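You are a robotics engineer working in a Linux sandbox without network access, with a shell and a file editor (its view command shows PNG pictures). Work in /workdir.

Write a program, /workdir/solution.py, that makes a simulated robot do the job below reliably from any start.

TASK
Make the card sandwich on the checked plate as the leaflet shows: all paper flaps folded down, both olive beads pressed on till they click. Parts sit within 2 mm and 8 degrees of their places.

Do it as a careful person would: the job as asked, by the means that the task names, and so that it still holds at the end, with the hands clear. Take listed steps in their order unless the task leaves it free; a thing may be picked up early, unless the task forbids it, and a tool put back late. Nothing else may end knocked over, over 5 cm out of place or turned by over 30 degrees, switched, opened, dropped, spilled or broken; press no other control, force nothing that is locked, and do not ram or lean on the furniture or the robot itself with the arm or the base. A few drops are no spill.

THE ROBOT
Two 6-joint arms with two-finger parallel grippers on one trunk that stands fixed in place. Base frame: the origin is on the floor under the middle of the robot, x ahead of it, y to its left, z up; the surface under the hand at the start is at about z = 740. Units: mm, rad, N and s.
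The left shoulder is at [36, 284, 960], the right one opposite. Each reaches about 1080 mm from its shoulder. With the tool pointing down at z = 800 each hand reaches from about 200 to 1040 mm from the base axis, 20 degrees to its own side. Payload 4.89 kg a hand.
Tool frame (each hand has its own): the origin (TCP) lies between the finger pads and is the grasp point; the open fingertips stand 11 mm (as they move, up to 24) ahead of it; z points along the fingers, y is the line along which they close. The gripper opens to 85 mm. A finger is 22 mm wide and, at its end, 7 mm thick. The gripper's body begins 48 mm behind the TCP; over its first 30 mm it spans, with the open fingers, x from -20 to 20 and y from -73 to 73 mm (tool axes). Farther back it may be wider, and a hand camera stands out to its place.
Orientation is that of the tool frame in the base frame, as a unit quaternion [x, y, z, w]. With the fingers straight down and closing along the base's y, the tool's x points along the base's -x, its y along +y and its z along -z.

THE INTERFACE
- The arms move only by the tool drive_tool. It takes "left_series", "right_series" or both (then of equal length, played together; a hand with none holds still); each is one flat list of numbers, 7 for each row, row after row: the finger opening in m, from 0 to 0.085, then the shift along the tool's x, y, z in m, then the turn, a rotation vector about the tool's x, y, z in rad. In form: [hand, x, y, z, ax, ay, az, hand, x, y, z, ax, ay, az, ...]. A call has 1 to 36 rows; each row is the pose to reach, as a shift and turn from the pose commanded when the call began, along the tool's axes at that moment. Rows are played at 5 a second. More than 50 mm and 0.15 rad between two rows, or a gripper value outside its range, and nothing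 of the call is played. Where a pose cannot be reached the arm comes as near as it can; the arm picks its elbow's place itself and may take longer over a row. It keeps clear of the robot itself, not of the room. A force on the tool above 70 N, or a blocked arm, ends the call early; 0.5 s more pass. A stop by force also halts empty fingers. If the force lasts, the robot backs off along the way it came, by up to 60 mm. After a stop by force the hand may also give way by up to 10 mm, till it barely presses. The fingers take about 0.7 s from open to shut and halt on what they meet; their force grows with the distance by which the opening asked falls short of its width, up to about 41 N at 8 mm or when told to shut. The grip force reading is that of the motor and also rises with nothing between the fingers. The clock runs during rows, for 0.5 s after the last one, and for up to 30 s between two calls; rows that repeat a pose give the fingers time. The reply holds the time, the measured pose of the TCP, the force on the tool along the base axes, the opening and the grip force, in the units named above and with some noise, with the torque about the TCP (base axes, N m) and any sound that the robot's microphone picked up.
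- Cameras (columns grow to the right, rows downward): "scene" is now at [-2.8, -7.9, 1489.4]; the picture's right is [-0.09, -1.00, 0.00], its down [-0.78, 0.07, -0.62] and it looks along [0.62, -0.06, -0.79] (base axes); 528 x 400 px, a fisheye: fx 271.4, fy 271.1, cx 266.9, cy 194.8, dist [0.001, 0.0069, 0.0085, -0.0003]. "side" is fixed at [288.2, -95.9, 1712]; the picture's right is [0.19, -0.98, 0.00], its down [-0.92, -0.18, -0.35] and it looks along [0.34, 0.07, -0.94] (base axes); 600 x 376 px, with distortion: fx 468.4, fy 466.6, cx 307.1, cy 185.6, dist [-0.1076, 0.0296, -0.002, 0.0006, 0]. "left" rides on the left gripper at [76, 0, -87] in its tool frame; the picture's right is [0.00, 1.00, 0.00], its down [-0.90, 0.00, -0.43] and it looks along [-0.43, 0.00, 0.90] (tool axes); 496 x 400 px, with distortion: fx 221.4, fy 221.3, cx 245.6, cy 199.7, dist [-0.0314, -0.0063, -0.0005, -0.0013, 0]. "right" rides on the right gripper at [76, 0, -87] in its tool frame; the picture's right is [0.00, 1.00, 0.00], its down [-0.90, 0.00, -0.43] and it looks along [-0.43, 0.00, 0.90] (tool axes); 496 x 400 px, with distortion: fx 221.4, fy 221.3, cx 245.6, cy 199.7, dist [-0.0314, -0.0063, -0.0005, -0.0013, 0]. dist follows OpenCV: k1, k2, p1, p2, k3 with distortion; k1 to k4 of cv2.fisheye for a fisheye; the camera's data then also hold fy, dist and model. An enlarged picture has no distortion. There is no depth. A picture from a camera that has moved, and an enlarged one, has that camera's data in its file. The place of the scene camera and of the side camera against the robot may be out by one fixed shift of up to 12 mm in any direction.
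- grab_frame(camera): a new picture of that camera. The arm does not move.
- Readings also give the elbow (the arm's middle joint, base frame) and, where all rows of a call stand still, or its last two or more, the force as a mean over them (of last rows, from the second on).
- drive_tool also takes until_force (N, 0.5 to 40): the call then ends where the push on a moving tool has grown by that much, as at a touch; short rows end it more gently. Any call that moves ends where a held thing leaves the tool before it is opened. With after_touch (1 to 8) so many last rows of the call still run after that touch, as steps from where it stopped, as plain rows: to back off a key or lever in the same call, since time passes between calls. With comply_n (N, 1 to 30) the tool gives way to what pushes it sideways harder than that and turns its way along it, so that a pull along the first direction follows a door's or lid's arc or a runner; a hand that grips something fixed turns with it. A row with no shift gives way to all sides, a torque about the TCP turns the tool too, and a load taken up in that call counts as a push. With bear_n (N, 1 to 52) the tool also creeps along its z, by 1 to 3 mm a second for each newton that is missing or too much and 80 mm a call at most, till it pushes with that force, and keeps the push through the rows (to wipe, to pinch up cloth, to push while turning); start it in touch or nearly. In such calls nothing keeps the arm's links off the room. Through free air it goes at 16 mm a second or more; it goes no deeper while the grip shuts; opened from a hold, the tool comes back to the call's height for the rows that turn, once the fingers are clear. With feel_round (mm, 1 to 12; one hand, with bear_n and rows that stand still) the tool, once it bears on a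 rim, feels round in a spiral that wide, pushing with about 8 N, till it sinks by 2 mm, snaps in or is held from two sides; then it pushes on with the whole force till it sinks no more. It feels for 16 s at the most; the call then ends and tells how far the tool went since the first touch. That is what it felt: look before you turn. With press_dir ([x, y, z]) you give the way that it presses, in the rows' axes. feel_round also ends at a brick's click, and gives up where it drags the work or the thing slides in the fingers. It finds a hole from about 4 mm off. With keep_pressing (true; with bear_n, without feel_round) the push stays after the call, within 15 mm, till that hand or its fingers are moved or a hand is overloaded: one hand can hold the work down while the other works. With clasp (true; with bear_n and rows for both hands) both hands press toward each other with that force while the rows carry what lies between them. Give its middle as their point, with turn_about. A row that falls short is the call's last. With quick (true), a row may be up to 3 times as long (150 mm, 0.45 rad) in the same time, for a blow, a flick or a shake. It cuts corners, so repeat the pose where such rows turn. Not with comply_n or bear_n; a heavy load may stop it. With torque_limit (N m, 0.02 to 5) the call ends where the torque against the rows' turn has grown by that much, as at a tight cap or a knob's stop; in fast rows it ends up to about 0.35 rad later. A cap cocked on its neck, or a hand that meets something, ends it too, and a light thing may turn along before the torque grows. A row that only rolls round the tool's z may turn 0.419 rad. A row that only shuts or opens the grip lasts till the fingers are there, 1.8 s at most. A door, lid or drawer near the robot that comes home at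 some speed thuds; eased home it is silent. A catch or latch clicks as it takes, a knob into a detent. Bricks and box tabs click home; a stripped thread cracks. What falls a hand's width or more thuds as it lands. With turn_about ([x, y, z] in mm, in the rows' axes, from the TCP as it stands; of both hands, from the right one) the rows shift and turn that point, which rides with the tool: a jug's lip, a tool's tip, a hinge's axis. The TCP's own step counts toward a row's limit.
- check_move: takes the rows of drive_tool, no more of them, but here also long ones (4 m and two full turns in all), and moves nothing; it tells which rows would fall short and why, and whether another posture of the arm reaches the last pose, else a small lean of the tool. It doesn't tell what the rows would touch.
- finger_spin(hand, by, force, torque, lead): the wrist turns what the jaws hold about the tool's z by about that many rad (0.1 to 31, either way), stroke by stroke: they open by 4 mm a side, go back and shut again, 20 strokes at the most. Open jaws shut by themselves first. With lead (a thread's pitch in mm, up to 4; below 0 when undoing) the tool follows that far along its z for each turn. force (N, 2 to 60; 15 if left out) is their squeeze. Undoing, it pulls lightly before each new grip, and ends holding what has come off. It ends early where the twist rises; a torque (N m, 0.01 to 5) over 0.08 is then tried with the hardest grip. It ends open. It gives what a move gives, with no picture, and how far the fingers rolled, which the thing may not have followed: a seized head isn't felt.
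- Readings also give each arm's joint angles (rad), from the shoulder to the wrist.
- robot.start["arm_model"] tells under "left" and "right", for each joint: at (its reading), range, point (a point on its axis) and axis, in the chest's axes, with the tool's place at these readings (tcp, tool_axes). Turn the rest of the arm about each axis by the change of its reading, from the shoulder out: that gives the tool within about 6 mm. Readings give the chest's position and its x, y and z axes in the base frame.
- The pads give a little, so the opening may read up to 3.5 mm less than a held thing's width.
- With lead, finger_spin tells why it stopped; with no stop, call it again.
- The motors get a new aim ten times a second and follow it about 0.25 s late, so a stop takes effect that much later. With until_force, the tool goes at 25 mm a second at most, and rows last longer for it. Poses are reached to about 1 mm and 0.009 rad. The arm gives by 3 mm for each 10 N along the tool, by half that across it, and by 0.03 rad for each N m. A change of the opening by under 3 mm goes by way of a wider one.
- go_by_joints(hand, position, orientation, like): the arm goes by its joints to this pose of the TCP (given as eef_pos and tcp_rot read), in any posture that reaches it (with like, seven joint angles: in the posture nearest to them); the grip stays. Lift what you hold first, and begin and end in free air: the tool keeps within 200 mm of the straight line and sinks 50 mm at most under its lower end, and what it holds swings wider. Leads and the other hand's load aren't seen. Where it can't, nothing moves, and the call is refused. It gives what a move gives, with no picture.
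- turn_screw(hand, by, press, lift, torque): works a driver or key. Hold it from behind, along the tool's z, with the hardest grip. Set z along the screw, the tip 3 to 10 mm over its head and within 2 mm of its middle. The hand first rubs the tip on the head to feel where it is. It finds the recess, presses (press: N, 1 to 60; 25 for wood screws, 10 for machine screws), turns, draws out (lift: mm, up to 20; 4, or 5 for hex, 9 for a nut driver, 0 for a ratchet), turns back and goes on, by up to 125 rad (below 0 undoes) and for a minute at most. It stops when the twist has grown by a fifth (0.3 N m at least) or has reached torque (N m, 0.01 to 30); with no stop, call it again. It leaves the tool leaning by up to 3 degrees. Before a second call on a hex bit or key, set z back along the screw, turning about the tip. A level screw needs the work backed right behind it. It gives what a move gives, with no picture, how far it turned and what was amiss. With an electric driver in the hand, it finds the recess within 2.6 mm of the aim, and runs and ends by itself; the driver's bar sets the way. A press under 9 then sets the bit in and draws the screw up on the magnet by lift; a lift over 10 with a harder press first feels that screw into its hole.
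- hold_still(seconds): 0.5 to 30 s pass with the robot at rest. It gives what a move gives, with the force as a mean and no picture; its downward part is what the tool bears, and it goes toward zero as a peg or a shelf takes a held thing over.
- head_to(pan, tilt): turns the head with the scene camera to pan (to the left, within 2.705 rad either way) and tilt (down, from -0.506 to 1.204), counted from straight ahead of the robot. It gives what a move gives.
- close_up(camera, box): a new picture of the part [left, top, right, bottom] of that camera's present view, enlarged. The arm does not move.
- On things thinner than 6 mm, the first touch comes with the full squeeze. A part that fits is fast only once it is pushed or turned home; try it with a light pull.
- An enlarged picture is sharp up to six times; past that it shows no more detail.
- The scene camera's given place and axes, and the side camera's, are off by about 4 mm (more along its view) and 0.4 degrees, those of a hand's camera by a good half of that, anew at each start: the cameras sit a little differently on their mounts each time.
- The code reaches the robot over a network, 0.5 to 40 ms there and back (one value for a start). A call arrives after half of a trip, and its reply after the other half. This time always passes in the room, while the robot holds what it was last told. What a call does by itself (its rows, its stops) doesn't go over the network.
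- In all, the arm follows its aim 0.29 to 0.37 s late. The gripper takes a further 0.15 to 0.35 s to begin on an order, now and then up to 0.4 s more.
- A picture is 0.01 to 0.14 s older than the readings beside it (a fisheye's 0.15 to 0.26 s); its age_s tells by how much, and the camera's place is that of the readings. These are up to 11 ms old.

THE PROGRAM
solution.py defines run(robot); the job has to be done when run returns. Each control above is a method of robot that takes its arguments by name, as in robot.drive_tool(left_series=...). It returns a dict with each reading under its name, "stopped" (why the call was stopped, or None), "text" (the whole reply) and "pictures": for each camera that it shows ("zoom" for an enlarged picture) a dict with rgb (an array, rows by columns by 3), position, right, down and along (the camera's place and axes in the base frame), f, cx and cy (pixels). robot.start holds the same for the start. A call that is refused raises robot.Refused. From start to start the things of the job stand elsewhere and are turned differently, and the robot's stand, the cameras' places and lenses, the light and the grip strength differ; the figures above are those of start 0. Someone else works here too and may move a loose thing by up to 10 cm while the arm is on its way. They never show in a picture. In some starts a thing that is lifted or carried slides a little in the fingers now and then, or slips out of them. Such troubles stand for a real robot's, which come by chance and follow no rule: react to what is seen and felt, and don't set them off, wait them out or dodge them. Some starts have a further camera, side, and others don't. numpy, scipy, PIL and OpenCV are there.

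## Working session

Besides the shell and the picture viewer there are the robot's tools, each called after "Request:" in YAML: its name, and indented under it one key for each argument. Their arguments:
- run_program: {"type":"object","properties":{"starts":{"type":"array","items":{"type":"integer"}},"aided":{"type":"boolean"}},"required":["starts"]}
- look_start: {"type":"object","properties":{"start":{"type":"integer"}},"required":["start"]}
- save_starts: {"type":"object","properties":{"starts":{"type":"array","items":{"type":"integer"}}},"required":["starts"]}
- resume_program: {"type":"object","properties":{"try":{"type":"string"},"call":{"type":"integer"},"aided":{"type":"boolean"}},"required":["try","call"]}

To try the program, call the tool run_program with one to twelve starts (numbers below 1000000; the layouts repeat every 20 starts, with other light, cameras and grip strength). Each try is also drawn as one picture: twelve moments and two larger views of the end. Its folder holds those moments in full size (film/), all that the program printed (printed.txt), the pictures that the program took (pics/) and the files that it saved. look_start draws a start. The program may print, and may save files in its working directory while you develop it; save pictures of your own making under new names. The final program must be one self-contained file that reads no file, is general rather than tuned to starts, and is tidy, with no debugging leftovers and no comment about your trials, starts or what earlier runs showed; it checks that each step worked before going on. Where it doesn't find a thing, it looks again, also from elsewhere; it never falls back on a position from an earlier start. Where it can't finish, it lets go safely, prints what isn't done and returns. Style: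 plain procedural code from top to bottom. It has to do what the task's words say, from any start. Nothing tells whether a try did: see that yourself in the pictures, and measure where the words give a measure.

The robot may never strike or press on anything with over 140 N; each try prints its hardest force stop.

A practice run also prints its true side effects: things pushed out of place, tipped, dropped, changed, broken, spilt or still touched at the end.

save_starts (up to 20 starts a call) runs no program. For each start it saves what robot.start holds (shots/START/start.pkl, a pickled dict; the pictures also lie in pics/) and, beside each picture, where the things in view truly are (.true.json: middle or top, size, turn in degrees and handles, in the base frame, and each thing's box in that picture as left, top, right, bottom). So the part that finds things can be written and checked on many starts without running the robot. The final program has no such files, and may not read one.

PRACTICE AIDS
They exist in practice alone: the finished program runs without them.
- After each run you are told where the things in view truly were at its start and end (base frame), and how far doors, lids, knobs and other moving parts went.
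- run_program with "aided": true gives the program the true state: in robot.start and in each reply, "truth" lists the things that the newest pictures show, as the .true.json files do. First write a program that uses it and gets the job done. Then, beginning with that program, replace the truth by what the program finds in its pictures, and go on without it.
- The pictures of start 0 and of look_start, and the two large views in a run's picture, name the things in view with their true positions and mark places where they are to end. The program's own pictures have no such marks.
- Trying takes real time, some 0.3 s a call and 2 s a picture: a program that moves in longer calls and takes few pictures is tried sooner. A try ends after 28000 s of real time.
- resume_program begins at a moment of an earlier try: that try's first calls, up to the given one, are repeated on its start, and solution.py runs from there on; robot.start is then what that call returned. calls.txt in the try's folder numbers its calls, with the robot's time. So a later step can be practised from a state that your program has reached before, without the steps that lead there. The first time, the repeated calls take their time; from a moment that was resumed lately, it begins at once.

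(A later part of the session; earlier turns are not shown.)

Request:
run_program:
  starts: [131,132,140,141,142,143,144,145,146,147]

```text
start 131: the program ran to its end; ended at 599 s after 400 calls; force stops 0; side effects: none; picture: runs/049_start131/film.png
truly, at the start (base frame, mm): pale bread tile middle [557.0, 115.0, 767.0], turned -90.0 degrees; punched lettuce card middle [733.0, -265.0, 766.0], turned -86.0 degrees; punched ham card middle [733.0, 195.0, 766.0], turned -96.0 degrees; punched cheese card middle [733.0, -160.0, 766.0], turned -82.0 degrees; punched onion card middle [645.0, -265.0, 766.0], turned -93.0 degrees; dark bread tile middle [557.0, -185.0, 767.0], turned -90.0 degrees; punched bacon card middle [645.0, 90.0, 766.0], turned -86.0 degrees; punched tomato card middle [733.0, 90.0, 766.0], turned -96.0 degrees; punched egg card middle [645.0, 195.0, 766.0], turned -82.0 degrees; seeded bread tile middle [645.0, -160.0, 767.0], turned -90.0 degrees; olive bead middle [729.0, 261.0, 750.0], turned 40.0 degrees; olive bead middle [560.0, 170.0, 762.0], turned -178.0 degrees; pale bread tile left flap middle [557.0, 145.0, 775.0], turned to 70.0 degrees (shut 180.0, open 0.0); pale bread tile near flap middle [524.0, 115.0, 775.0], turned to 60.0 degrees (shut 180.0, open 0.0); dark bread tile right flap middle [557.0, -216.0, 775.0], turned to 67.0 degrees (shut 180.0, open 0.0); pale bread tile far flap middle [589.0, 115.0, 775.0], turned to 64.0 degrees (shut 180.0, open 0.0)
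truly, at the end (base frame, mm): pale bread tile middle [615.0, -34.0, 769.0], turned -89.0 degrees; punched lettuce card middle [615.0, -35.0, 774.0], turned -89.0 degrees; punched ham card middle [615.0, -35.0, 777.0], turned -89.0 degrees; punched cheese card middle [615.0, -34.0, 780.0], turned -89.0 degrees; punched onion card middle [615.0, -34.0, 783.0], turned -90.0 degrees; dark bread tile middle [615.0, -34.0, 788.0], turned -89.0 degrees; punched bacon card middle [614.0, -34.0, 793.0], turned -90.0 degrees; punched tomato card middle [615.0, -35.0, 796.0], turned -90.0 degrees; punched egg card middle [615.0, -34.0, 799.0], turned -91.0 degrees; seeded bread tile middle [615.0, -34.0, 804.0], turned -89.0 degrees; olive bead middle [626.0, -45.0, 819.0], turned 68.0 degrees; olive bead middle [604.0, -23.0, 819.0], turned 159.0 degrees; blue napkin middle [644.0, -508.0, 764.0], its own corners [[699.0, -451.0, 779.0], [635.0, -461.0, 753.0], [592.0, -610.0, 773.0], [722.0, -535.0, 754.0]], 25% lying open; yellow napkin middle [731.0, 440.0, 763.0], its own corners [[683.0, 455.0, 740.0], [653.0, 406.0, 792.0], [830.0, 419.0, 768.0], [771.0, 405.0, 740.0]], 20% lying open; dark bread tile right flap middle [616.0, -58.0, 791.0], turned to 180.0 degrees (shut 180.0, open 0.0)
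truly, parts that move: pale bread tile left flap turns from 180 (shut) to 0 (open) degrees: 70 at the start, 69.9 to 180 on the way, 180 at the end; pale bread tile near flap turns from 180 (shut) to 0 (open) degrees: 60 at the start, 60 to 180 on the way, 180 at the end; dark bread tile right flap turns from 180 (shut) to 0 (open) degrees: 67 at the start, 66.9 to 180 on the way, 180 at the end; pale bread tile far flap turns from 180 (shut) to 0 (open) degrees: 64 at the start, 64 to 180 on the way, 180 at the end; dark bread tile far flap turns from 180 (shut) to 0 (open) degrees: 64 at the start, 64 to 180 on the way, 180 at the end; dark bread tile near flap turns from 180 (shut) to 0 (open) degrees: 60 at the start, 60 to 180 on the way, 180 at the end; dark bread tile left flap turns from 180 (shut) to 0 (open) degrees: 70 at the start, 69.8 to 180 on the way, 180 at the end; pale bread tile right flap turns from 180 (shut) to 0 (open) degrees: 67 at the start, 67 to 180 on the way, 180 at the end

start 132: the program ran to its end; ended at 556 s after 353 calls; force stops 0; side effects: none; picture: runs/049_start132/film.png
truly, at the start (base frame, mm): pale bread tile middle [607.0, 15.0, 767.0], turned -90.0 degrees; punched lettuce card middle [783.0, -365.0, 766.0], turned -86.0 degrees; punched ham card middle [783.0, 95.0, 766.0], turned -96.0 degrees; punched cheese card middle [783.0, -260.0, 766.0], turned -82.0 degrees; punched onion card middle [695.0, -365.0, 766.0], turned -93.0 degrees; dark bread tile middle [607.0, -285.0, 767.0], turned -90.0 degrees; punched bacon card middle [695.0, -10.0, 766.0], turned -86.0 degrees; punched tomato card middle [783.0, -10.0, 766.0], turned -96.0 degrees; punched egg card middle [695.0, 95.0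, 766.0], turned -82.0 degrees; seeded bread tile middle [695.0, -260.0, 767.0], turned -90.0 degrees; olive bead middle [779.0, -176.0, 762.0], turned -127.0 degrees; olive bead middle [861.0, 99.0, 750.0], turned -44.0 degrees; dark bread tile right flap middle [607.0, -316.0, 775.0], turned to 67.0 degrees (shut 180.0, open 0.0); dark bread tile far flap middle [639.0, -285.0, 775.0], turned to 64.0 degrees (shut 180.0, open 0.0); dark bread tile near flap middle [574.0, -285.0, 775.0], turned to 60.0 degrees (shut 180.0, open 0.0); dark bread tile left flap middle [607.0, -255.0, 775.0], turned to 70.0 degrees (shut 180.0, open 0.0)
truly, at the end (base frame, mm): pale bread tile middle [664.0, -135.0, 769.0], turned -90.0 degrees; punched lettuce card middle [665.0, -135.0, 774.0], turned -90.0 degrees; punched ham card middle [665.0, -136.0, 777.0], turned -90.0 degrees; punched cheese card middle [665.0, -135.0, 780.0], turned -90.0 degrees; punched onion card middle [665.0, -135.0, 783.0], turned -90.0 degrees; dark bread tile middle [664.0, -135.0, 788.0], turned -90.0 degrees; punched bacon card middle [664.0, -135.0, 793.0], turned -90.0 degrees; punched tomato card middle [665.0, -135.0, 796.0], turned -90.0 degrees; punched egg card middle [665.0, -135.0, 799.0], turned -90.0 degrees; seeded bread tile middle [665.0, -135.0, 804.0], turned -91.0 degrees; olive bead middle [654.0, -124.0, 819.0], turned 156.0 degrees; olive bead middle [676.0, -146.0, 819.0], turned -89.0 degrees; blue napkin middle [694.0, -608.0, 764.0], its own corners [[749.0, -551.0, 779.0], [685.0, -561.0, 753.0], [642.0, -710.0, 773.0], [772.0, -635.0, 754.0]], 25% lying open; dark bread tile right flap middle [664.0, -158.0, 791.0], turned to 180.0 degrees (shut 180.0, open 0.0);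 dark bread tile near flap middle [639.0, -134.0, 791.0], turned to 180.0 degrees (shut 180.0, open 0.0); pale bread tile right flap middle [664.0, -159.0, 772.0], turned to 180.0 degrees (shut 180.0, open 0.0)
truly, parts that move: dark bread tile right flap turns from 180 (shut) to 0 (open) degrees: 67 at the start, 66.9 to 180 on the way, 180 at the end; dark bread tile far flap turns from 180 (shut) to 0 (open) degrees: 64 at the start, 64 to 180 on the way, 180 at the end; dark bread tile near flap turns from 180 (shut) to 0 (open) degrees: 60 at the start, 60 to 180 on the way, 180 at the end; dark bread tile left flap turns from 180 (shut) to 0 (open) degrees: 70 at the start, 69.8 to 180 on the way, 180 at the end; pale bread tile right flap turns from 180 (shut) to 0 (open) degrees: 67 at the start, 67 to 180 on the way, 180 at the end; pale bread tile near flap turns from 180 (shut) to 0 (open) degrees: 60 at the start, 60 to 180 on the way, 180 at the end; pale bread tile far flap turns from 180 (shut) to 0 (open) degrees: 64 at the start, 64 to 180 on the way, 180 at the end; pale bread tile left flap turns from 180 (shut) to 0 (open) degrees: 70 at the start, 69.9 to 180 on the way, 180 at the end

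start 140: the program ran to its end; ended at 537 s after 352 calls; force stops 0; side effects: none; picture: runs/049_start140/film.png
truly, at the start (base frame, mm): pale bread tile middle [557.0, 115.0, 767.0], turned -90.0 degrees; punched lettuce card middle [733.0, -265.0, 766.0], turned -86.0 degrees; punched ham card middle [733.0, 195.0, 766.0], turned -96.0 degrees; punched cheese card middle [733.0, -160.0, 766.0], turned -82.0 degrees; punched onion card middle [645.0, -265.0, 766.0], turned -93.0 degrees; dark bread tile middle [557.0, -185.0, 767.0], turned -90.0 degrees; punched bacon card middle [645.0, 90.0, 766.0], turned -86.0 degrees; punched tomato card middle [733.0, 90.0, 766.0], turned -96.0 degrees; punched egg card middle [645.0, 195.0, 766.0], turned -82.0 degrees; seeded bread tile middle [645.0, -160.0, 767.0], turned -90.0 degrees; olive bead middle [626.0, 281.0, 750.0], turned 24.0 degrees; olive bead middle [487.0, -132.0, 750.0], turned 170.0 degrees; dark bread tile right flap middle [557.0, -216.0, 775.0], turned to 67.0 degrees (shut 180.0, open 0.0); pale bread tile left flap middle [557.0, 146.0, 775.0], turned to 70.0 degrees (shut 180.0, open 0.0); dark bread tile far flap middle [590.0, -185.0, 775.0], turned to 64.0 degrees (shut 180.0, open 0.0); pale bread tile far flap middle [589.0, 115.0, 775.0], turned to 64.0 degrees (shut 180.0, open 0.0)
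truly, at the end (base frame, mm): pale bread tile middle [615.0, -35.0, 769.0], turned -90.0 degrees; punched lettuce card middle [615.0, -35.0, 774.0], turned -90.0 degrees; punched ham card middle [615.0, -35.0, 777.0], turned -90.0 degrees; punched cheese card middle [615.0, -35.0, 780.0], turned -90.0 degrees; punched onion card middle [615.0, -35.0, 783.0], turned -90.0 degrees; dark bread tile middle [615.0, -35.0, 788.0], turned -90.0 degrees; punched bacon card middle [615.0, -35.0, 793.0], turned -91.0 degrees; punched tomato card middle [615.0, -35.0, 796.0], turned -91.0 degrees; punched egg card middle [614.0, -36.0, 799.0], turned -90.0 degrees; seeded bread tile middle [614.0, -35.0, 804.0], turned -90.0 degrees; olive bead middle [626.0, -46.0, 819.0], turned -22.0 degrees; olive bead middle [604.0, -24.0, 819.0], turned 123.0 degrees; blue napkin middle [644.0, -507.0, 764.0], its own corners [[699.0, -451.0, 779.0], [635.0, -461.0, 753.0], [592.0, -610.0, 773.0], [722.0, -535.0, 754.0]], 25% lying open; yellow napkin middle [730.0, 441.0, 763.0], its own corners [[683.0, 455.0, 740.0], [653.0, 406.0, 792.0], [830.0, 419.0, 768.0], [771.0, 405.0, 740.0]], 20% lying open; dark bread tile right flap middle [615.0, -59.0, 791.0], turned to 180.0 degrees (shut 180.0, open 0.0)
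truly, parts that move: dark bread tile right flap turns from 180 (shut) to 0 (open) degrees: 67 at the start, 66.9 to 180 on the way, 180 at the end; pale bread tile left flap turns from 180 (shut) to 0 (open) degrees: 70 at the start, 69.9 to 180 on the way, 180 at the end; dark bread tile far flap turns from 180 (shut) to 0 (open) degrees: 64 at the start, 64 to 180 on the way, 180 at the end; pale bread tile far flap turns from 180 (shut) to 0 (open) degrees: 64 at the start, 64 to 180 on the way, 180 at the end; dark bread tile near flap turns from 180 (shut) to 0 (open) degrees: 60 at the start, 60 to 180 on the way, 180 at the end; dark bread tile left flap turns from 180 (shut) to 0 (open) degrees: 70 at the start, 69.8 to 180 on the way, 180 at the end; pale bread tile right flap turns from 180 (shut) to 0 (open) degrees: 67 at the start, 67 to 180 on the way, 180 at the end; pale bread tile near flap turns from 180 (shut) to 0 (open) degrees: 60 at the start, 60 to 180 on the way, 180 at the end

start 141: the program ran to its end; ended at 583 s after 388 calls; force stops 0; side effects: none; picture: runs/049_start141/film.png
truly, at the start (base frame, mm): pale bread tile middle [607.0, 115.0, 767.0], turned -90.0 degrees; punched lettuce card middle [783.0, -265.0, 766.0], turned -86.0 degrees; punched ham card middle [783.0, 195.0, 766.0], turned -96.0 degrees; punched cheese card middle [783.0, -160.0, 766.0], turned -82.0 degrees; punched onion card middle [695.0, -265.0, 766.0], turned -93.0 degrees; dark bread tile middle [607.0, -185.0, 767.0], turned -90.0 degrees; punched bacon card middle [695.0, 90.0, 766.0], turned -86.0 degrees; punched tomato card middle [783.0, 90.0, 766.0], turned -96.0 degrees; punched egg card middle [695.0, 195.0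, 766.0], turned -82.0 degrees; seeded bread tile middle [695.0, -160.0, 767.0], turned -90.0 degrees; olive bead middle [542.0, -57.0, 750.0], turned -31.0 degrees; olive bead middle [821.0, -83.0, 762.0], turned -173.0 degrees; pale bread tile left flap middle [607.0, 145.0, 775.0], turned to 70.0 degrees (shut 180.0, open 0.0); dark bread tile right flap middle [607.0, -216.0, 775.0], turned to 67.0 degrees (shut 180.0, open 0.0); pale bread tile far flap middle [639.0, 115.0, 775.0], turned to 64.0 degrees (shut 180.0, open 0.0); pale bread tile near flap middle [574.0, 115.0, 775.0], turned to 60.0 degrees (shut 180.0, open 0.0)
truly, at the end (base frame, mm): pale bread tile middle [665.0, -35.0, 769.0], turned -90.0 degrees; punched lettuce card middle [665.0, -35.0, 774.0], turned -91.0 degrees; punched ham card middle [665.0, -35.0, 777.0], turned -91.0 degrees; punched cheese card middle [665.0, -35.0, 780.0], turned -90.0 degrees; punched onion card middle [665.0, -35.0, 783.0], turned -90.0 degrees; dark bread tile middle [665.0, -35.0, 788.0], turned -90.0 degrees; punched bacon card middle [664.0, -35.0, 793.0], turned -90.0 degrees; punched tomato card middle [664.0, -35.0, 796.0], turned -90.0 degrees; punched egg card middle [664.0, -35.0, 799.0], turned -90.0 degrees; seeded bread tile middle [665.0, -35.0, 804.0], turned -90.0 degrees; olive bead middle [675.0, -46.0, 819.0], turned -75.0 degrees; olive bead middle [654.0, -24.0, 819.0], turned 156.0 degrees; blue napkin middle [694.0, -508.0, 764.0], its own corners [[749.0, -451.0, 779.0], [685.0, -461.0, 753.0], [642.0, -610.0, 773.0], [772.0, -535.0, 754.0]], 25% lying open; yellow napkin middle [781.0, 440.0, 763.0], its own corners [[733.0, 455.0, 740.0], [703.0, 406.0, 792.0], [880.0, 419.0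, 768.0], [821.0, 405.0, 740.0]], 20% lying open
truly, parts that move: pale bread tile left flap turns from 180 (shut) to 0 (open) degrees: 70 at the start, 69.9 to 180 on the way, 180 at the end; dark bread tile right flap turns from 180 (shut) to 0 (open) degrees: 67 at the start, 66.9 to 180 on the way, 180 at the end; pale bread tile far flap turns from 180 (shut) to 0 (open) degrees: 64 at the start, 64 to 180 on the way, 180 at the end; pale bread tile near flap turns from 180 (shut) to 0 (open) degrees: 60 at the start, 60 to 180 on the way, 180 at the end; dark bread tile near flap turns from 180 (shut) to 0 (open) degrees: 60 at the start, 60 to 180 on the way, 180 at the end; dark bread tile far flap turns from 180 (shut) to 0 (open) degrees: 64 at the start, 64 to 180 on the way, 180 at the end; dark bread tile left flap turns from 180 (shut) to 0 (open) degrees: 70 at the start, 69.8 to 180 on the way, 180 at the end; pale bread tile right flap turns from 180 (shut) to 0 (open) degrees: 67 at the start, 67 to 180 on the way, 180 at the end

start 142: the program ran to its end; ended at 568 s after 352 calls; force stops 0; side effects: none; picture: runs/049_start142/film.png
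truly, at the start (base frame, mm): pale bread tile middle [657.0, 65.0, 767.0], turned -90.0 degrees; punched lettuce card middle [833.0, -315.0, 766.0], turned -86.0 degrees; punched ham card middle [833.0, 145.0, 766.0], turned -96.0 degrees; punched cheese card middle [833.0, -210.0, 766.0], turned -82.0 degrees; punched onion card middle [745.0, -315.0, 766.0], turned -93.0 degrees; dark bread tile middle [657.0, -235.0, 767.0], turned -90.0 degrees; punched bacon card middle [745.0, 40.0, 766.0], turned -86.0 degrees; punched tomato card middle [833.0, 40.0, 766.0], turned -96.0 degrees; punched egg card middle [745.0, 145.0, 766.0], turned -82.0 degrees; seeded bread tile middle [745.0, -210.0, 767.0], turned -90.0 degrees; olive bead middle [888.0, 67.0, 750.0], turned 56.0 degrees; olive bead middle [807.0, -71.0, 762.0], turned 54.0 degrees; dark bread tile right flap middle [657.0, -266.0, 775.0], turned to 67.0 degrees (shut 180.0, open 0.0); pale bread tile near flap middle [624.0, 65.0, 775.0], turned to 60.0 degrees (shut 180.0, open 0.0); dark bread tile far flap middle [689.0, -235.0, 775.0], turned to 64.0 degrees (shut 180.0, open 0.0); pale bread tile left flap middle [657.0, 95.0, 775.0], turned to 70.0 degrees (shut 180.0, open 0.0)
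truly, at the end (base frame, mm): pale bread tile middle [715.0, -84.0, 769.0], turned -90.0 degrees; punched lettuce card middle [714.0, -85.0, 774.0], turned -90.0 degrees; punched ham card middle [715.0, -84.0, 777.0], turned -90.0 degrees; punched cheese card middle [715.0, -84.0, 780.0], turned -90.0 degrees; punched onion card middle [715.0, -84.0, 783.0], turned -89.0 degrees; dark bread tile middle [715.0, -85.0, 788.0], turned -89.0 degrees; punched bacon card middle [715.0, -85.0, 793.0], turned -89.0 degrees; punched tomato card middle [715.0, -84.0, 796.0], turned -89.0 degrees; punched egg card middle [715.0, -84.0, 799.0], turned -90.0 degrees; seeded bread tile middle [715.0, -84.0, 804.0], turned -89.0 degrees; olive bead middle [726.0, -95.0, 819.0], turned 13.0 degrees; olive bead middle [704.0, -74.0, 819.0], turned 12.0 degrees; blue napkin middle [744.0, -558.0, 764.0], its own corners [[799.0, -501.0, 779.0], [735.0, -511.0, 753.0], [692.0, -660.0, 773.0], [822.0, -585.0, 754.0]], 25% lying open; yellow napkin middle [831.0, 390.0, 763.0], its own corners [[783.0, 405.0, 740.0], [753.0, 356.0, 792.0], [930.0, 369.0, 768.0], [871.0, 355.0, 740.0]], 20% lying open
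truly, parts that move: dark bread tile right flap turns from 180 (shut) to 0 (open) degrees: 67 at the start, 66.9 to 180 on the way, 180 at the end; pale bread tile near flap turns from 180 (shut) to 0 (open) degrees: 60 at the start, 60 to 180 on the way, 180 at the end; dark bread tile far flap turns from 180 (shut) to 0 (open) degrees: 64 at the start, 64 to 180 on the way, 180 at the end; pale bread tile left flap turns from 180 (shut) to 0 (open) degrees: 70 at the start, 69.9 to 180 on the way, 180 at the end; dark bread tile near flap turns from 180 (shut) to 0 (open) degrees: 60 at the start, 60 to 180 on the way, 180 at the end; dark bread tile left flap turns from 180 (shut) to 0 (open) degrees: 70 at the start, 69.8 to 180 on the way, 180 at the end; pale bread tile right flap turns from 180 (shut) to 0 (open) degrees: 67 at the start, 67 to 180 on the way, 180 at the end; pale bread tile far flap turns from 180 (shut) to 0 (open) degrees: 64 at the start, 64 to 180 on the way, 180 at the end

start 143: the program ran to its end; ended at 536 s after 352 calls; force stops 0; side effects: none; picture: runs/049_start143/film.png
truly, at the start (base frame, mm): pale bread tile middle [507.0, 215.0, 767.0], turned -90.0 degrees; punched lettuce card middle [683.0, -165.0, 766.0], turned -86.0 degrees; punched ham card middle [683.0, 295.0, 766.0], turned -96.0 degrees; punched cheese card middle [683.0, -60.0, 766.0], turned -82.0 degrees; punched onion card middle [595.0, -165.0, 766.0], turned -93.0 degrees; dark bread tile middle [507.0, -85.0, 767.0], turned -90.0 degrees; punched bacon card middle [595.0, 190.0, 766.0], turned -86.0 degrees; punched tomato card middle [683.0, 190.0, 766.0], turned -96.0 degrees; punched egg card middle [595.0, 295.0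, 766.0], turned -82.0 degrees; seeded bread tile middle [595.0, -60.0, 767.0], turned -90.0 degrees; olive bead middle [428.0, -31.0, 750.0], turned -145.0 degrees; olive bead middle [763.0, 352.0, 750.0], turned -122.0 degrees; blue napkin middle [594.0, -408.0, 764.0], its own corners [[649.0, -351.0, 779.0], [585.0, -361.0, 753.0], [542.0, -510.0, 773.0], [672.0, -435.0, 754.0]], 25% lying open; dark bread tile right flap middle [507.0, -116.0, 775.0], turned to 67.0 degrees (shut 180.0, open 0.0); dark bread tile far flap middle [539.0, -85.0, 775.0], turned to 64.0 degrees (shut 180.0, open 0.0); pale bread tile left flap middle [507.0, 245.0, 775.0], turned to 70.0 degrees (shut 180.0, open 0.0)
truly, at the end (base frame, mm): pale bread tile middle [564.0, 65.0, 769.0], turned -90.0 degrees; punched lettuce card middle [564.0, 65.0, 774.0], turned -90.0 degrees; punched ham card middle [565.0, 65.0, 777.0], turned -90.0 degrees; punched cheese card middle [565.0, 65.0, 780.0], turned -90.0 degrees; punched onion card middle [565.0, 65.0, 783.0], turned -90.0 degrees; dark bread tile middle [565.0, 65.0, 788.0], turned -90.0 degrees; punched bacon card middle [565.0, 65.0, 793.0], turned -90.0 degrees; punched tomato card middle [565.0, 65.0, 796.0], turned -90.0 degrees; punched egg card middle [565.0, 65.0, 799.0], turned -90.0 degrees; seeded bread tile middle [565.0, 65.0, 804.0], turned -90.0 degrees; olive bead middle [554.0, 76.0, 819.0], turned 170.0 degrees; olive bead middle [576.0, 54.0, 819.0], turned -167.0 degrees; blue napkin middle [594.0, -408.0, 764.0], its own corners [[649.0, -351.0, 779.0], [585.0, -361.0, 753.0], [542.0, -510.0, 773.0], [672.0, -435.0, 754.0]], 25% lying open; yellow napkin middle [681.0, 540.0, 763.0], its own corners [[633.0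, 555.0, 740.0], [603.0, 506.0, 792.0], [780.0, 519.0, 768.0], [721.0, 505.0, 740.0]], 20% lying open; dark bread tile left flap middle [565.0, 88.0, 791.0], turned to 180.0 degrees (shut 180.0, open 0.0); pale bread tile left flap middle [565.0, 88.0, 772.0], turned to 180.0 degrees (shut 180.0, open 0.0)
truly, parts that move: dark bread tile right flap turns from 180 (shut) to 0 (open) degrees: 67 at the start, 66.9 to 180 on the way, 180 at the end; dark bread tile far flap turns from 180 (shut) to 0 (open) degrees: 64 at the start, 64 to 180 on the way, 180 at the end; pale bread tile left flap turns from 180 (shut) to 0 (open) degrees: 70 at the start, 69.9 to 180 on the way, 180 at the end; pale bread tile near flap turns from 180 (shut) to 0 (open) degrees: 60 at the start, 60 to 180 on the way, 180 at the end; pale bread tile far flap turns from 180 (shut) to 0 (open) degrees: 64 at the start, 64 to 180 on the way, 180 at the end; pale bread tile right flap turns from 180 (shut) to 0 (open) degrees: 67 at the start, 67 to 180 on the way, 180 at the end; dark bread tile left flap turns from 180 (shut) to 0 (open) degrees: 70 at the start, 69.8 to 180 on the way, 180 at the end; dark bread tile near flap turns from 180 (shut) to 0 (open) degrees: 60 at the start, 60 to 180 on the way, 180 at the end

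start 144: the program ran to its end; ended at 616 s after 398 calls; force stops 0; side effects: none; picture: runs/049_start144/film.png
truly, at the start (base frame, mm): pale bread tile middle [557.0, 15.0, 767.0], turned -90.0 degrees; punched lettuce card middle [733.0, -365.0, 766.0], turned -86.0 degrees; punched ham card middle [733.0, 95.0, 766.0], turned -96.0 degrees; punched cheese card middle [733.0, -260.0, 766.0], turned -82.0 degrees; punched onion card middle [645.0, -365.0, 766.0], turned -93.0 degrees; dark bread tile middle [557.0, -285.0, 767.0], turned -90.0 degrees; punched bacon card middle [645.0, -10.0, 766.0], turned -86.0 degrees; punched tomato card middle [733.0, -10.0, 766.0], turned -96.0 degrees; punched egg card middle [645.0, 95.0, 766.0], turned -82.0 degrees; seeded bread tile middle [645.0, -260.0, 767.0], turned -90.0 degrees; olive bead middle [535.0, -43.0, 762.0], turned 54.0 degrees; olive bead middle [506.0, -203.0, 750.0], turned -106.0 degrees; pale bread tile left flap middle [557.0, 45.0, 775.0], turned to 70.0 degrees (shut 180.0, open 0.0); pale bread tile near flap middle [524.0, 15.0, 775.0], turned to 60.0 degrees (shut 180.0, open 0.0); pale bread tile far flap middle [589.0, 15.0, 775.0], turned to 64.0 degrees (shut 180.0, open 0.0); pale bread tile right flap middle [557.0, -16.0, 775.0], turned to 67.0 degrees (shut 180.0, open 0.0)
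truly, at the end (base frame, mm): pale bread tile middle [615.0, -135.0, 769.0], turned -90.0 degrees; punched lettuce card middle [615.0, -136.0, 774.0], turned -90.0 degrees; punched ham card middle [615.0, -135.0, 777.0], turned -90.0 degrees; punched cheese card middle [615.0, -135.0, 780.0], turned -90.0 degrees; punched onion card middle [615.0, -135.0, 783.0], turned -90.0 degrees; dark bread tile middle [615.0, -135.0, 788.0], turned -90.0 degrees; punched bacon card middle [615.0, -136.0, 793.0], turned -90.0 degrees; punched tomato card middle [615.0, -135.0, 796.0], turned -90.0 degrees; punched egg card middle [615.0, -135.0, 799.0], turned -90.0 degrees; seeded bread tile middle [615.0, -135.0, 804.0], turned -90.0 degrees; olive bead middle [626.0, -146.0, 819.0], turned 9.0 degrees; olive bead middle [604.0, -124.0, 819.0], turned -154.0 degrees; blue napkin middle [644.0, -608.0, 764.0], its own corners [[699.0, -551.0, 779.0], [635.0, -561.0, 753.0], [592.0, -710.0, 773.0], [722.0, -635.0, 754.0]], 25% lying open; dark bread tile right flap middle [615.0, -158.0, 791.0], turned to 180.0 degrees (shut 180.0, open 0.0); yellow napkin middle [731.0, 340.0, 763.0], its own corners [[683.0, 355.0, 740.0], [653.0, 306.0, 792.0], [830.0, 319.0, 768.0], [771.0, 305.0, 740.0]], 20% lying open; dark bread tile near flap middle [590.0, -135.0, 791.0], turned to 180.0 degrees (shut 180.0, open 0.0)
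truly, parts that move: pale bread tile left flap turns from 180 (shut) to 0 (open) degrees: 70 at the start, 69.9 to 180 on the way, 180 at the end; pale bread tile near flap turns from 180 (shut) to 0 (open) degrees: 60 at the start, 60 to 180 on the way, 180 at the end; pale bread tile far flap turns from 180 (shut) to 0 (open) degrees: 64 at the start, 64 to 180 on the way, 180 at the end; pale bread tile right flap turns from 180 (shut) to 0 (open) degrees: 67 at the start, 67 to 180 on the way, 180 at the end; dark bread tile far flap turns from 180 (shut) to 0 (open) degrees: 64 at the start, 64 to 180 on the way, 180 at the end; dark bread tile right flap turns from 180 (shut) to 0 (open) degrees: 67 at the start, 66.9 to 180 on the way, 180 at the end; dark bread tile left flap turns from 180 (shut) to 0 (open) degrees: 70 at the start, 69.8 to 180 on the way, 180 at the end; dark bread tile near flap turns from 180 (shut) to 0 (open) degrees: 60 at the start, 60 to 180 on the way, 180 at the end

start 145: the program ran to its end; ended at 622 s after 378 calls; force stops 0; side effects: none; picture: runs/049_start145/film.png
truly, at the start (base frame, mm): pale bread tile middle [657.0, 65.0, 767.0], turned -90.0 degrees; punched lettuce card middle [833.0, -315.0, 766.0], turned -86.0 degrees; punched ham card middle [833.0, 145.0, 766.0], turned -96.0 degrees; punched cheese card middle [833.0, -210.0, 766.0], turned -82.0 degrees; punched onion card middle [745.0, -315.0, 766.0], turned -93.0 degrees; dark bread tile middle [657.0, -235.0, 767.0], turned -90.0 degrees; punched bacon card middle [745.0, 40.0, 766.0], turned -86.0 degrees; punched tomato card middle [833.0, 40.0, 766.0], turned -96.0 degrees; punched egg card middle [745.0, 145.0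, 766.0], turned -82.0 degrees; seeded bread tile middle [745.0, -210.0, 767.0], turned -90.0 degrees; olive bead middle [568.0, -9.0, 750.0], turned -76.0 degrees; olive bead middle [575.0, -186.0, 748.0], turned -13.0 degrees; dark bread tile right flap middle [657.0, -265.0, 775.0], turned to 67.0 degrees (shut 180.0, open 0.0); dark bread tile near flap middle [624.0, -235.0, 775.0], turned to 60.0 degrees (shut 180.0, open 0.0); dark bread tile far flap middle [690.0, -235.0, 775.0], turned to 64.0 degrees (shut 180.0, open 0.0); dark bread tile left flap middle [657.0, -204.0, 775.0], turned to 70.0 degrees (shut 180.0, open 0.0)
truly, at the end (base frame, mm): pale bread tile middle [715.0, -84.0, 769.0], turned -90.0 degrees; punched lettuce card middle [714.0, -85.0, 774.0], turned -90.0 degrees; punched ham card middle [714.0, -85.0, 777.0], turned -91.0 degrees; punched cheese card middle [714.0, -84.0, 780.0], turned -90.0 degrees; punched onion card middle [714.0, -84.0, 783.0], turned -90.0 degrees; dark bread tile middle [714.0, -84.0, 788.0], turned -90.0 degrees; punched bacon card middle [714.0, -85.0, 793.0], turned -90.0 degrees; punched tomato card middle [714.0, -85.0, 796.0], turned -90.0 degrees; punched egg card middle [714.0, -85.0, 799.0], turned -90.0 degrees; seeded bread tile middle [714.0, -85.0, 804.0], turned -90.0 degrees; olive bead middle [703.0, -74.0, 819.0], turned -119.0 degrees; olive bead middle [725.0, -96.0, 819.0], turned 24.0 degrees; blue napkin middle [744.0, -557.0, 764.0], its own corners [[799.0, -501.0, 779.0], [735.0, -511.0, 753.0], [692.0, -660.0, 773.0], [822.0, -585.0, 754.0]], 25% lying open; yellow napkin middle [830.0, 391.0, 763.0], its own corners [[783.0, 405.0, 740.0], [753.0, 356.0, 792.0], [930.0, 369.0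, 768.0], [871.0, 355.0, 740.0]], 20% lying open
truly, parts that move: dark bread tile right flap turns from 180 (shut) to 0 (open) degrees: 67 at the start, 66.9 to 180 on the way, 180 at the end; dark bread tile near flap turns from 180 (shut) to 0 (open) degrees: 60 at the start, 60 to 180 on the way, 180 at the end; dark bread tile far flap turns from 180 (shut) to 0 (open) degrees: 64 at the start, 64 to 180 on the way, 180 at the end; dark bread tile left flap turns from 180 (shut) to 0 (open) degrees: 70 at the start, 69.8 to 180 on the way, 180 at the end; pale bread tile right flap turns from 180 (shut) to 0 (open) degrees: 67 at the start, 67 to 180 on the way, 180 at the end; pale bread tile far flap turns from 180 (shut) to 0 (open) degrees: 64 at the start, 64 to 180 on the way, 180 at the end; pale bread tile near flap turns from 180 (shut) to 0 (open) degrees: 60 at the start, 60 to 180 on the way, 180 at the end; pale bread tile left flap turns from 180 (shut) to 0 (open) degrees: 70 at the start, 69.9 to 180 on the way, 180 at the end

start 146: the program ran to its end; ended at 543 s after 351 calls; force stops 0; side effects: none; picture: runs/049_start146/film.png
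truly, at the start (base frame, mm): pale bread tile middle [657.0, 115.0, 767.0], turned -90.0 degrees; punched lettuce card middle [833.0, -265.0, 766.0], turned -86.0 degrees; punched ham card middle [833.0, 195.0, 766.0], turned -96.0 degrees; punched cheese card middle [833.0, -160.0, 766.0], turned -82.0 degrees; punched onion card middle [745.0, -265.0, 766.0], turned -93.0 degrees; dark bread tile middle [657.0, -185.0, 767.0], turned -90.0 degrees; punched bacon card middle [745.0, 90.0, 766.0], turned -86.0 degrees; punched tomato card middle [833.0, 90.0, 766.0], turned -96.0 degrees; punched egg card middle [745.0, 195.0, 766.0], turned -82.0 degrees; seeded bread tile middle [745.0, -160.0, 767.0], turned -90.0 degrees; olive bead middle [573.0, -148.0, 750.0], turned -47.0 degrees; olive bead middle [659.0, 193.0, 762.0], turned 49.0 degrees; dark bread tile right flap middle [657.0, -216.0, 775.0], turned to 67.0 degrees (shut 180.0, open 0.0); dark bread tile near flap middle [624.0, -185.0, 775.0], turned to 60.0 degrees (shut 180.0, open 0.0); dark bread tile far flap middle [689.0, -185.0, 775.0], turned to 64.0 degrees (shut 180.0, open 0.0); dark bread tile left flap middle [657.0, -155.0, 775.0], turned to 70.0 degrees (shut 180.0, open 0.0)
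truly, at the end (base frame, mm): pale bread tile middle [715.0, -34.0, 769.0], turned -89.0 degrees; punched lettuce card middle [715.0, -35.0, 774.0], turned -90.0 degrees; punched ham card middle [715.0, -35.0, 777.0], turned -90.0 degrees; punched cheese card middle [715.0, -35.0, 780.0], turned -90.0 degrees; punched onion card middle [715.0, -35.0, 783.0], turned -90.0 degrees; dark bread tile middle [715.0, -35.0, 788.0], turned -90.0 degrees; punched bacon card middle [715.0, -35.0, 793.0], turned -90.0 degrees; punched tomato card middle [715.0, -34.0, 796.0], turned -90.0 degrees; punched egg card middle [715.0, -35.0, 799.0], turned -90.0 degrees; seeded bread tile middle [714.0, -35.0, 804.0], turned -90.0 degrees; olive bead middle [704.0, -24.0, 819.0], turned -92.0 degrees; olive bead middle [726.0, -46.0, 819.0], turned 5.0 degrees; blue napkin middle [744.0, -508.0, 764.0], its own corners [[799.0, -451.0, 779.0], [735.0, -461.0, 753.0], [692.0, -610.0, 773.0], [822.0, -535.0, 754.0]], 25% lying open; yellow napkin middle [831.0, 440.0, 763.0], its own corners [[783.0, 455.0, 740.0], [753.0, 406.0, 792.0], [930.0, 419.0, 768.0], [871.0, 405.0, 740.0]], 20% lying open
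truly, parts that move: dark bread tile right flap turns from 180 (shut) to 0 (open) degrees: 67 at the start, 66.9 to 180 on the way, 180 at the end; dark bread tile near flap turns from 180 (shut) to 0 (open) degrees: 60 at the start, 60 to 180 on the way, 180 at the end; dark bread tile far flap turns from 180 (shut) to 0 (open) degrees: 64 at the start, 64 to 180 on the way, 180 at the end; dark bread tile left flap turns from 180 (shut) to 0 (open) degrees: 70 at the start, 69.8 to 180 on the way, 180 at the end; pale bread tile right flap turns from 180 (shut) to 0 (open) degrees: 67 at the start, 67 to 180 on the way, 180 at the end; pale bread tile far flap turns from 180 (shut) to 0 (open) degrees: 64 at the start, 64 to 180 on the way, 180 at the end; pale bread tile near flap turns from 180 (shut) to 0 (open) degrees: 60 at the start, 60 to 180 on the way, 180 at the end; pale bread tile left flap turns from 180 (shut) to 0 (open) degrees: 70 at the start, 69.9 to 180 on the way, 180 at the end

start 147: the program ran to its end; ended at 537 s after 350 calls; force stops 0; side effects: none; picture: runs/049_start147/film.png
truly, at the start (base frame, mm): pale bread tile middle [557.0, 15.0, 767.0], turned -90.0 degrees; punched lettuce card middle [733.0, -365.0, 766.0], turned -86.0 degrees; punched ham card middle [733.0, 95.0, 766.0], turned -96.0 degrees; punched cheese card middle [733.0, -260.0, 766.0], turned -82.0 degrees; punched onion card middle [645.0, -365.0, 766.0], turned -93.0 degrees; dark bread tile middle [557.0, -285.0, 767.0], turned -90.0 degrees; punched bacon card middle [645.0, -10.0, 766.0], turned -86.0 degrees; punched tomato card middle [733.0, -10.0, 766.0], turned -96.0 degrees; punched egg card middle [645.0, 95.0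, 766.0], turned -82.0 degrees; seeded bread tile middle [645.0, -260.0, 767.0], turned -90.0 degrees; olive bead middle [789.0, -185.0, 750.0], turned -112.0 degrees; olive bead middle [567.0, 81.0, 762.0], turned 97.0 degrees; dark bread tile right flap middle [557.0, -316.0, 775.0], turned to 67.0 degrees (shut 180.0, open 0.0); dark bread tile near flap middle [524.0, -285.0, 775.0], turned to 60.0 degrees (shut 180.0, open 0.0); pale bread tile left flap middle [557.0, 45.0, 775.0], turned to 70.0 degrees (shut 180.0, open 0.0); pale bread tile far flap middle [589.0, 15.0, 775.0], turned to 64.0 degrees (shut 180.0, open 0.0)
truly, at the end (base frame, mm): pale bread tile middle [616.0, -135.0, 769.0], turned -90.0 degrees; punched lettuce card middle [616.0, -135.0, 774.0], turned -90.0 degrees; punched ham card middle [616.0, -135.0, 777.0], turned -90.0 degrees; punched cheese card middle [616.0, -136.0, 780.0], turned -90.0 degrees; punched onion card middle [616.0, -135.0, 783.0], turned -90.0 degrees; dark bread tile middle [616.0, -135.0, 788.0], turned -90.0 degrees; punched bacon card middle [615.0, -135.0, 793.0], turned -90.0 degrees; punched tomato card middle [616.0, -135.0, 796.0], turned -90.0 degrees; punched egg card middle [615.0, -136.0, 799.0], turned -90.0 degrees; seeded bread tile middle [616.0, -135.0, 804.0], turned -90.0 degrees; olive bead middle [627.0, -146.0, 819.0], turned -156.0 degrees; olive bead middle [604.0, -124.0, 819.0], turned 55.0 degrees; blue napkin middle [644.0, -608.0, 764.0], its own corners [[699.0, -551.0, 779.0], [635.0, -561.0, 753.0], [592.0, -710.0, 773.0], [722.0, -635.0, 754.0]], 25% lying open; dark bread tile right flap middle [616.0, -158.0, 791.0], turned to 180.0 degrees (shut 180.0, open 0.0); yellow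 napkin middle [731.0, 340.0, 763.0], its own corners [[683.0, 355.0, 740.0], [653.0, 306.0, 792.0], [830.0, 319.0, 768.0], [771.0, 305.0, 740.0]], 20% lying open; dark bread tile near flap middle [591.0, -135.0, 791.0], turned to 180.0 degrees (shut 180.0, open 0.0)
truly, parts that move: dark bread tile right flap turns from 180 (shut) to 0 (open) degrees: 67 at the start, 66.9 to 180 on the way, 180 at the end; dark bread tile near flap turns from 180 (shut) to 0 (open) degrees: 60 at the start, 60 to 180 on the way, 180 at the end; pale bread tile left flap turns from 180 (shut) to 0 (open) degrees: 70 at the start, 69.9 to 180 on the way, 180 at the end; pale bread tile far flap turns from 180 (shut) to 0 (open) degrees: 64 at the start, 64 to 180 on the way, 180 at the end; dark bread tile far flap turns from 180 (shut) to 0 (open) degrees: 64 at the start, 64 to 180 on the way, 180 at the end; dark bread tile left flap turns from 180 (shut) to 0 (open) degrees: 70 at the start, 69.8 to 180 on the way, 180 at the end; pale bread tile right flap turns from 180 (shut) to 0 (open) degrees: 67 at the start, 67 to 180 on the way, 180 at the end; pale bread tile near flap turns from 180 (shut) to 0 (open) degrees: 60 at the start, 60 to 180 on the way, 180 at the end
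```

```bash
cd /workdir; for s in 131 141 144; do python dev/sum3.py 049_start$s 420; done; echo; grep -h "calib" runs/049_*/log.txt | cut -c1-220; grep -c SHORT runs/049_*/log.txt; grep -h "match" runs/049_*/log.txt | awk '{print $3}' | sort -n | head -5
```

```text
## 049_start131
pale bread: | [557 115 770] grip754.6/61 16 H[0 1 0|0 0] H True 0.061
lettuce: | [733 -265 767] grip754.5/69 20 H H True 0.029
ham: | [733 195 767] grip757.8/64 22 H[0 1 0|0 0] H True 0.017
cheese: | [733 -160 766] grip754.9/54 22 H H[0 0 0|0 1] True 0.03
onion: | [645 -265 766] grip754.5/56 21 H[0 0 0|0 -1] H True 0.034
dark bread: | [557 -185 770] grip756.6/60 14 H H True 0.039
bacon: | [645 90 767] grip754.6/66 22 H H[0 1 0|0 0] True 0.03
tomato: | [733 90 766] grip754.5/58 20 H H True 0.015
egg: | [645 195 767] grip755.4/62 22 H H[0 0 0|0 1] True 0.023
seeded bread: | [645 -160 769] grip754.3/56 21 H H[-1 0 0|-1 0] S4@811.7 H[0 0 -2|0 0] S4@808.4 H[0 0 2|0 0] S4@810.7 H[0 0 -1|0 0] S4@808.7 H[0 0 1|0 1] S4@810.2 S3@756.7 False 1.002 | [649 -160 769] grip754.6/57 20 H[0 0 0|1 0] H S4@808.6 H[0 0 1|0 0] True 0.013
bead left: grip756.1/16 26  snap  snap
bead right: grip742.2/16 25  snap  snap
## 049_start141
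pale bread: | [607 115 769] grip754.5/60 20 H[0 0 0|-1 0] H True 0.037
lettuce: | [783 -265 767] grip753.8/69 41 H[0 0 0|0 -1] H True 0.052
ham: | [783 196 767] grip754.8/64 35 H H True 0.022
cheese: | [783 -160 767] grip753.9/54 35 H H[0 0 1|0 0] True 0.029
onion: | [694 -265 767] grip756.8/56 41 H H True 0.104
dark bread: | [606 -185 770] grip755.6/60 20 H H[0 0 5|0 -1] S4@810.0 True 0.032
bacon: | [695 90 767] grip755.5/66 35 H H True 0.026
tomato: | [782 91 768] grip757.0/58 34 H H[0 0 0|0 1] True 0.006
egg: | [695 195 767] grip755.0/62 35 H[0 1 0|0 0] H[0 -1 0|0 0] True 0.018
seeded bread: | [695 -160 770] grip755.5/57 34 H H True 0.028
bead left: grip756.1/16 42  snap  snap
bead right: grip741.7/15 42  snap  snap
## 049_start144
pale bread: | [557 15 769] grip754.0/61 18 H H True 0.042
lettuce: | [732 -365 767] grip754.6/69 29 H H[0 0 1|0 0] True 0.058
ham: | [733 95 766] grip755.0/64 29 H[0 0 0|0 -1] H True 0.037
cheese: | [728 347 770]LFalse | [755 347 778]LFalse | [753 365 782]LFalse | [728 347 771]LFalse | [755 347 778]LFalse | [753 365 781]LFalse | [732 -260 767] grip754.6/53 30 H H True 0.058
onion: | [645 -365 766] grip754.9/56 35 H H True 0.074
dark bread: | [557 -285 769] grip754.3/60 16 H H[0 0 3|0 0] True 0.038
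bacon: | [645 -10 766] grip754.8/66 30 H[0 0 0|0 -1] H True 0.041
tomato: | [733 -10 766] grip754.1/58 35 H[0 0 0|0 -1] H[0 0 0|0 1] True 0.035
egg: | [645 95 766] grip754.4/62 30 H[0 0 0|0 -1] H True 0.032
seeded bread: | [645 -260 769] grip753.5/56 29 H H True 0.047
bead left: grip742.5/15 35  snap  snap
bead right: grip754.8/16 35  snap  snap

[27] calib right [  0.72  -1.21   0.4   -0.     0.    -0.    -0.   614.89 -35.11 765.22   0.     0.04] 0.0 0.072 1207 [1.06 1.   0.9 ]
[52] calib left [  2.61  -1.43   3.57  -0.    -0.    -0.    -0.   614.99 -35.   765.39   0.     0.02] 0.0 0.052 1290 [1.11 1.   0.89]
[28] calib right [   1.23    0.4    -4.22   -0.     -0.      0.01    0.    664.77 -135.04  766.11   -0.      0.  ] -0.001 0.078 1270 [1.06 1.   0.97]
[52] calib left [  -0.83    1.14   -2.04   -0.     -0.01    0.     -0.    664.98 -135.08  765.23   -0.      0.03] -0.002 0.064 1259 [0.99 1.   0.96]
[27] calib right [ -0.66   0.19  -2.69   0.     0.    -0.    -0.   615.09 -35.24 765.23   0.    -0.02] 0.001 0.071 1277 [1.05 1.   0.97]
[52] calib left [ -0.86   0.73  -2.94  -0.     0.     0.     0.   615.07 -35.18 765.38   0.    -0.01] 0.0 0.076 1278 [1.03 1.   1.  ]
[28] calib right [ -0.38   0.26  -0.7    0.     0.    -0.     0.   664.7  -34.66 765.68   0.    -0.01] 0.001 0.084 1283 [1.12 1.   0.89]
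[52] calib left [  1.01  -0.27  -2.38   0.    -0.    -0.     0.   664.74 -34.51 765.4    0.     0.01] 0.002 0.077 1276 [1.11 1.   0.89]
[29] calib right [ -1.44   1.52   4.69   0.01   0.    -0.    -0.   715.21 -84.99 765.83   0.     0.01] 0.001 0.072 1292 [1.03 1.   0.95]
[54] calib left [ -0.89  -0.9    3.46  -0.     0.    -0.    -0.   715.11 -84.82 765.91   0.     0.02] 0.0 0.068 1292 [1.   1.   0.96]
[28] calib right [ -3.59   1.55  -0.27   0.01   0.    -0.    -0.   565.12  65.03 765.14  -0.     0.03] -0.0 0.082 1253 [1.04 1.   0.91]
[52] calib left [  1.6    1.18   2.55  -0.     0.     0.    -0.   564.97  64.9  765.17  -0.     0.04] -0.001 0.066 1189 [1.09 1.   0.9 ]
[29] calib right [  -1.1    -0.21    1.39   -0.     -0.     -0.      0.    614.57 -135.36  765.25   -0.     -0.01] -0.001 0.094 1257 [1.11 1.   0.89]
[54] calib left [   1.11    1.58    1.04   -0.      0.      0.      0.    614.78 -135.29  765.02   -0.     -0.01] -0.001 0.069 1283 [1.11 1.   0.9 ]
[29] calib right [ -1.64   0.1    1.49   0.     0.    -0.     0.   715.07 -84.59 765.83   0.     0.03] 0.001 0.073 1275 [0.98 1.   0.93]
[54] calib left [  0.22  -1.21  -0.57  -0.     0.     0.    -0.   715.09 -84.49 765.74  -0.     0.01] -0.001 0.065 1290 [1.   1.   0.94]
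[28] calib right [ -3.48  -1.25  -0.09  -0.    -0.     0.01  -0.   714.54 -34.75 765.7   -0.     0.03] -0.001 0.06 1262 [1.08 1.   0.93]
[53] calib left [ -0.58  -1.54   0.58   0.    -0.01  -0.    -0.   714.63 -35.03 764.94   0.     0.04] 0.002 0.063 1250 [1.1  1.   0.94]
[26] calib right [   3.01   -0.65   -2.48    0.      0.      0.     -0.    614.82 -134.86  765.77    0.      0.04] 0.001 0.061 1123 [1.12 1.   0.89]
[52] calib left [  -0.36    1.12   -3.52   -0.     -0.     -0.      0.    614.73 -134.95  765.32   -0.      0.02] -0.0 0.054 1252 [1.11 1.   0.89]
runs/049_start131/log.txt:0
runs/049_start132/log.txt:0
runs/049_start140/log.txt:0
runs/049_start141/log.txt:0
runs/049_start142/log.txt:0
runs/049_start143/log.txt:0
runs/049_start144/log.txt:0
runs/049_start145/log.txt:0
runs/049_start146/log.txt:0
runs/049_start147/log.txt:0
0.303
0.305
0.341
0.35
0.359
```

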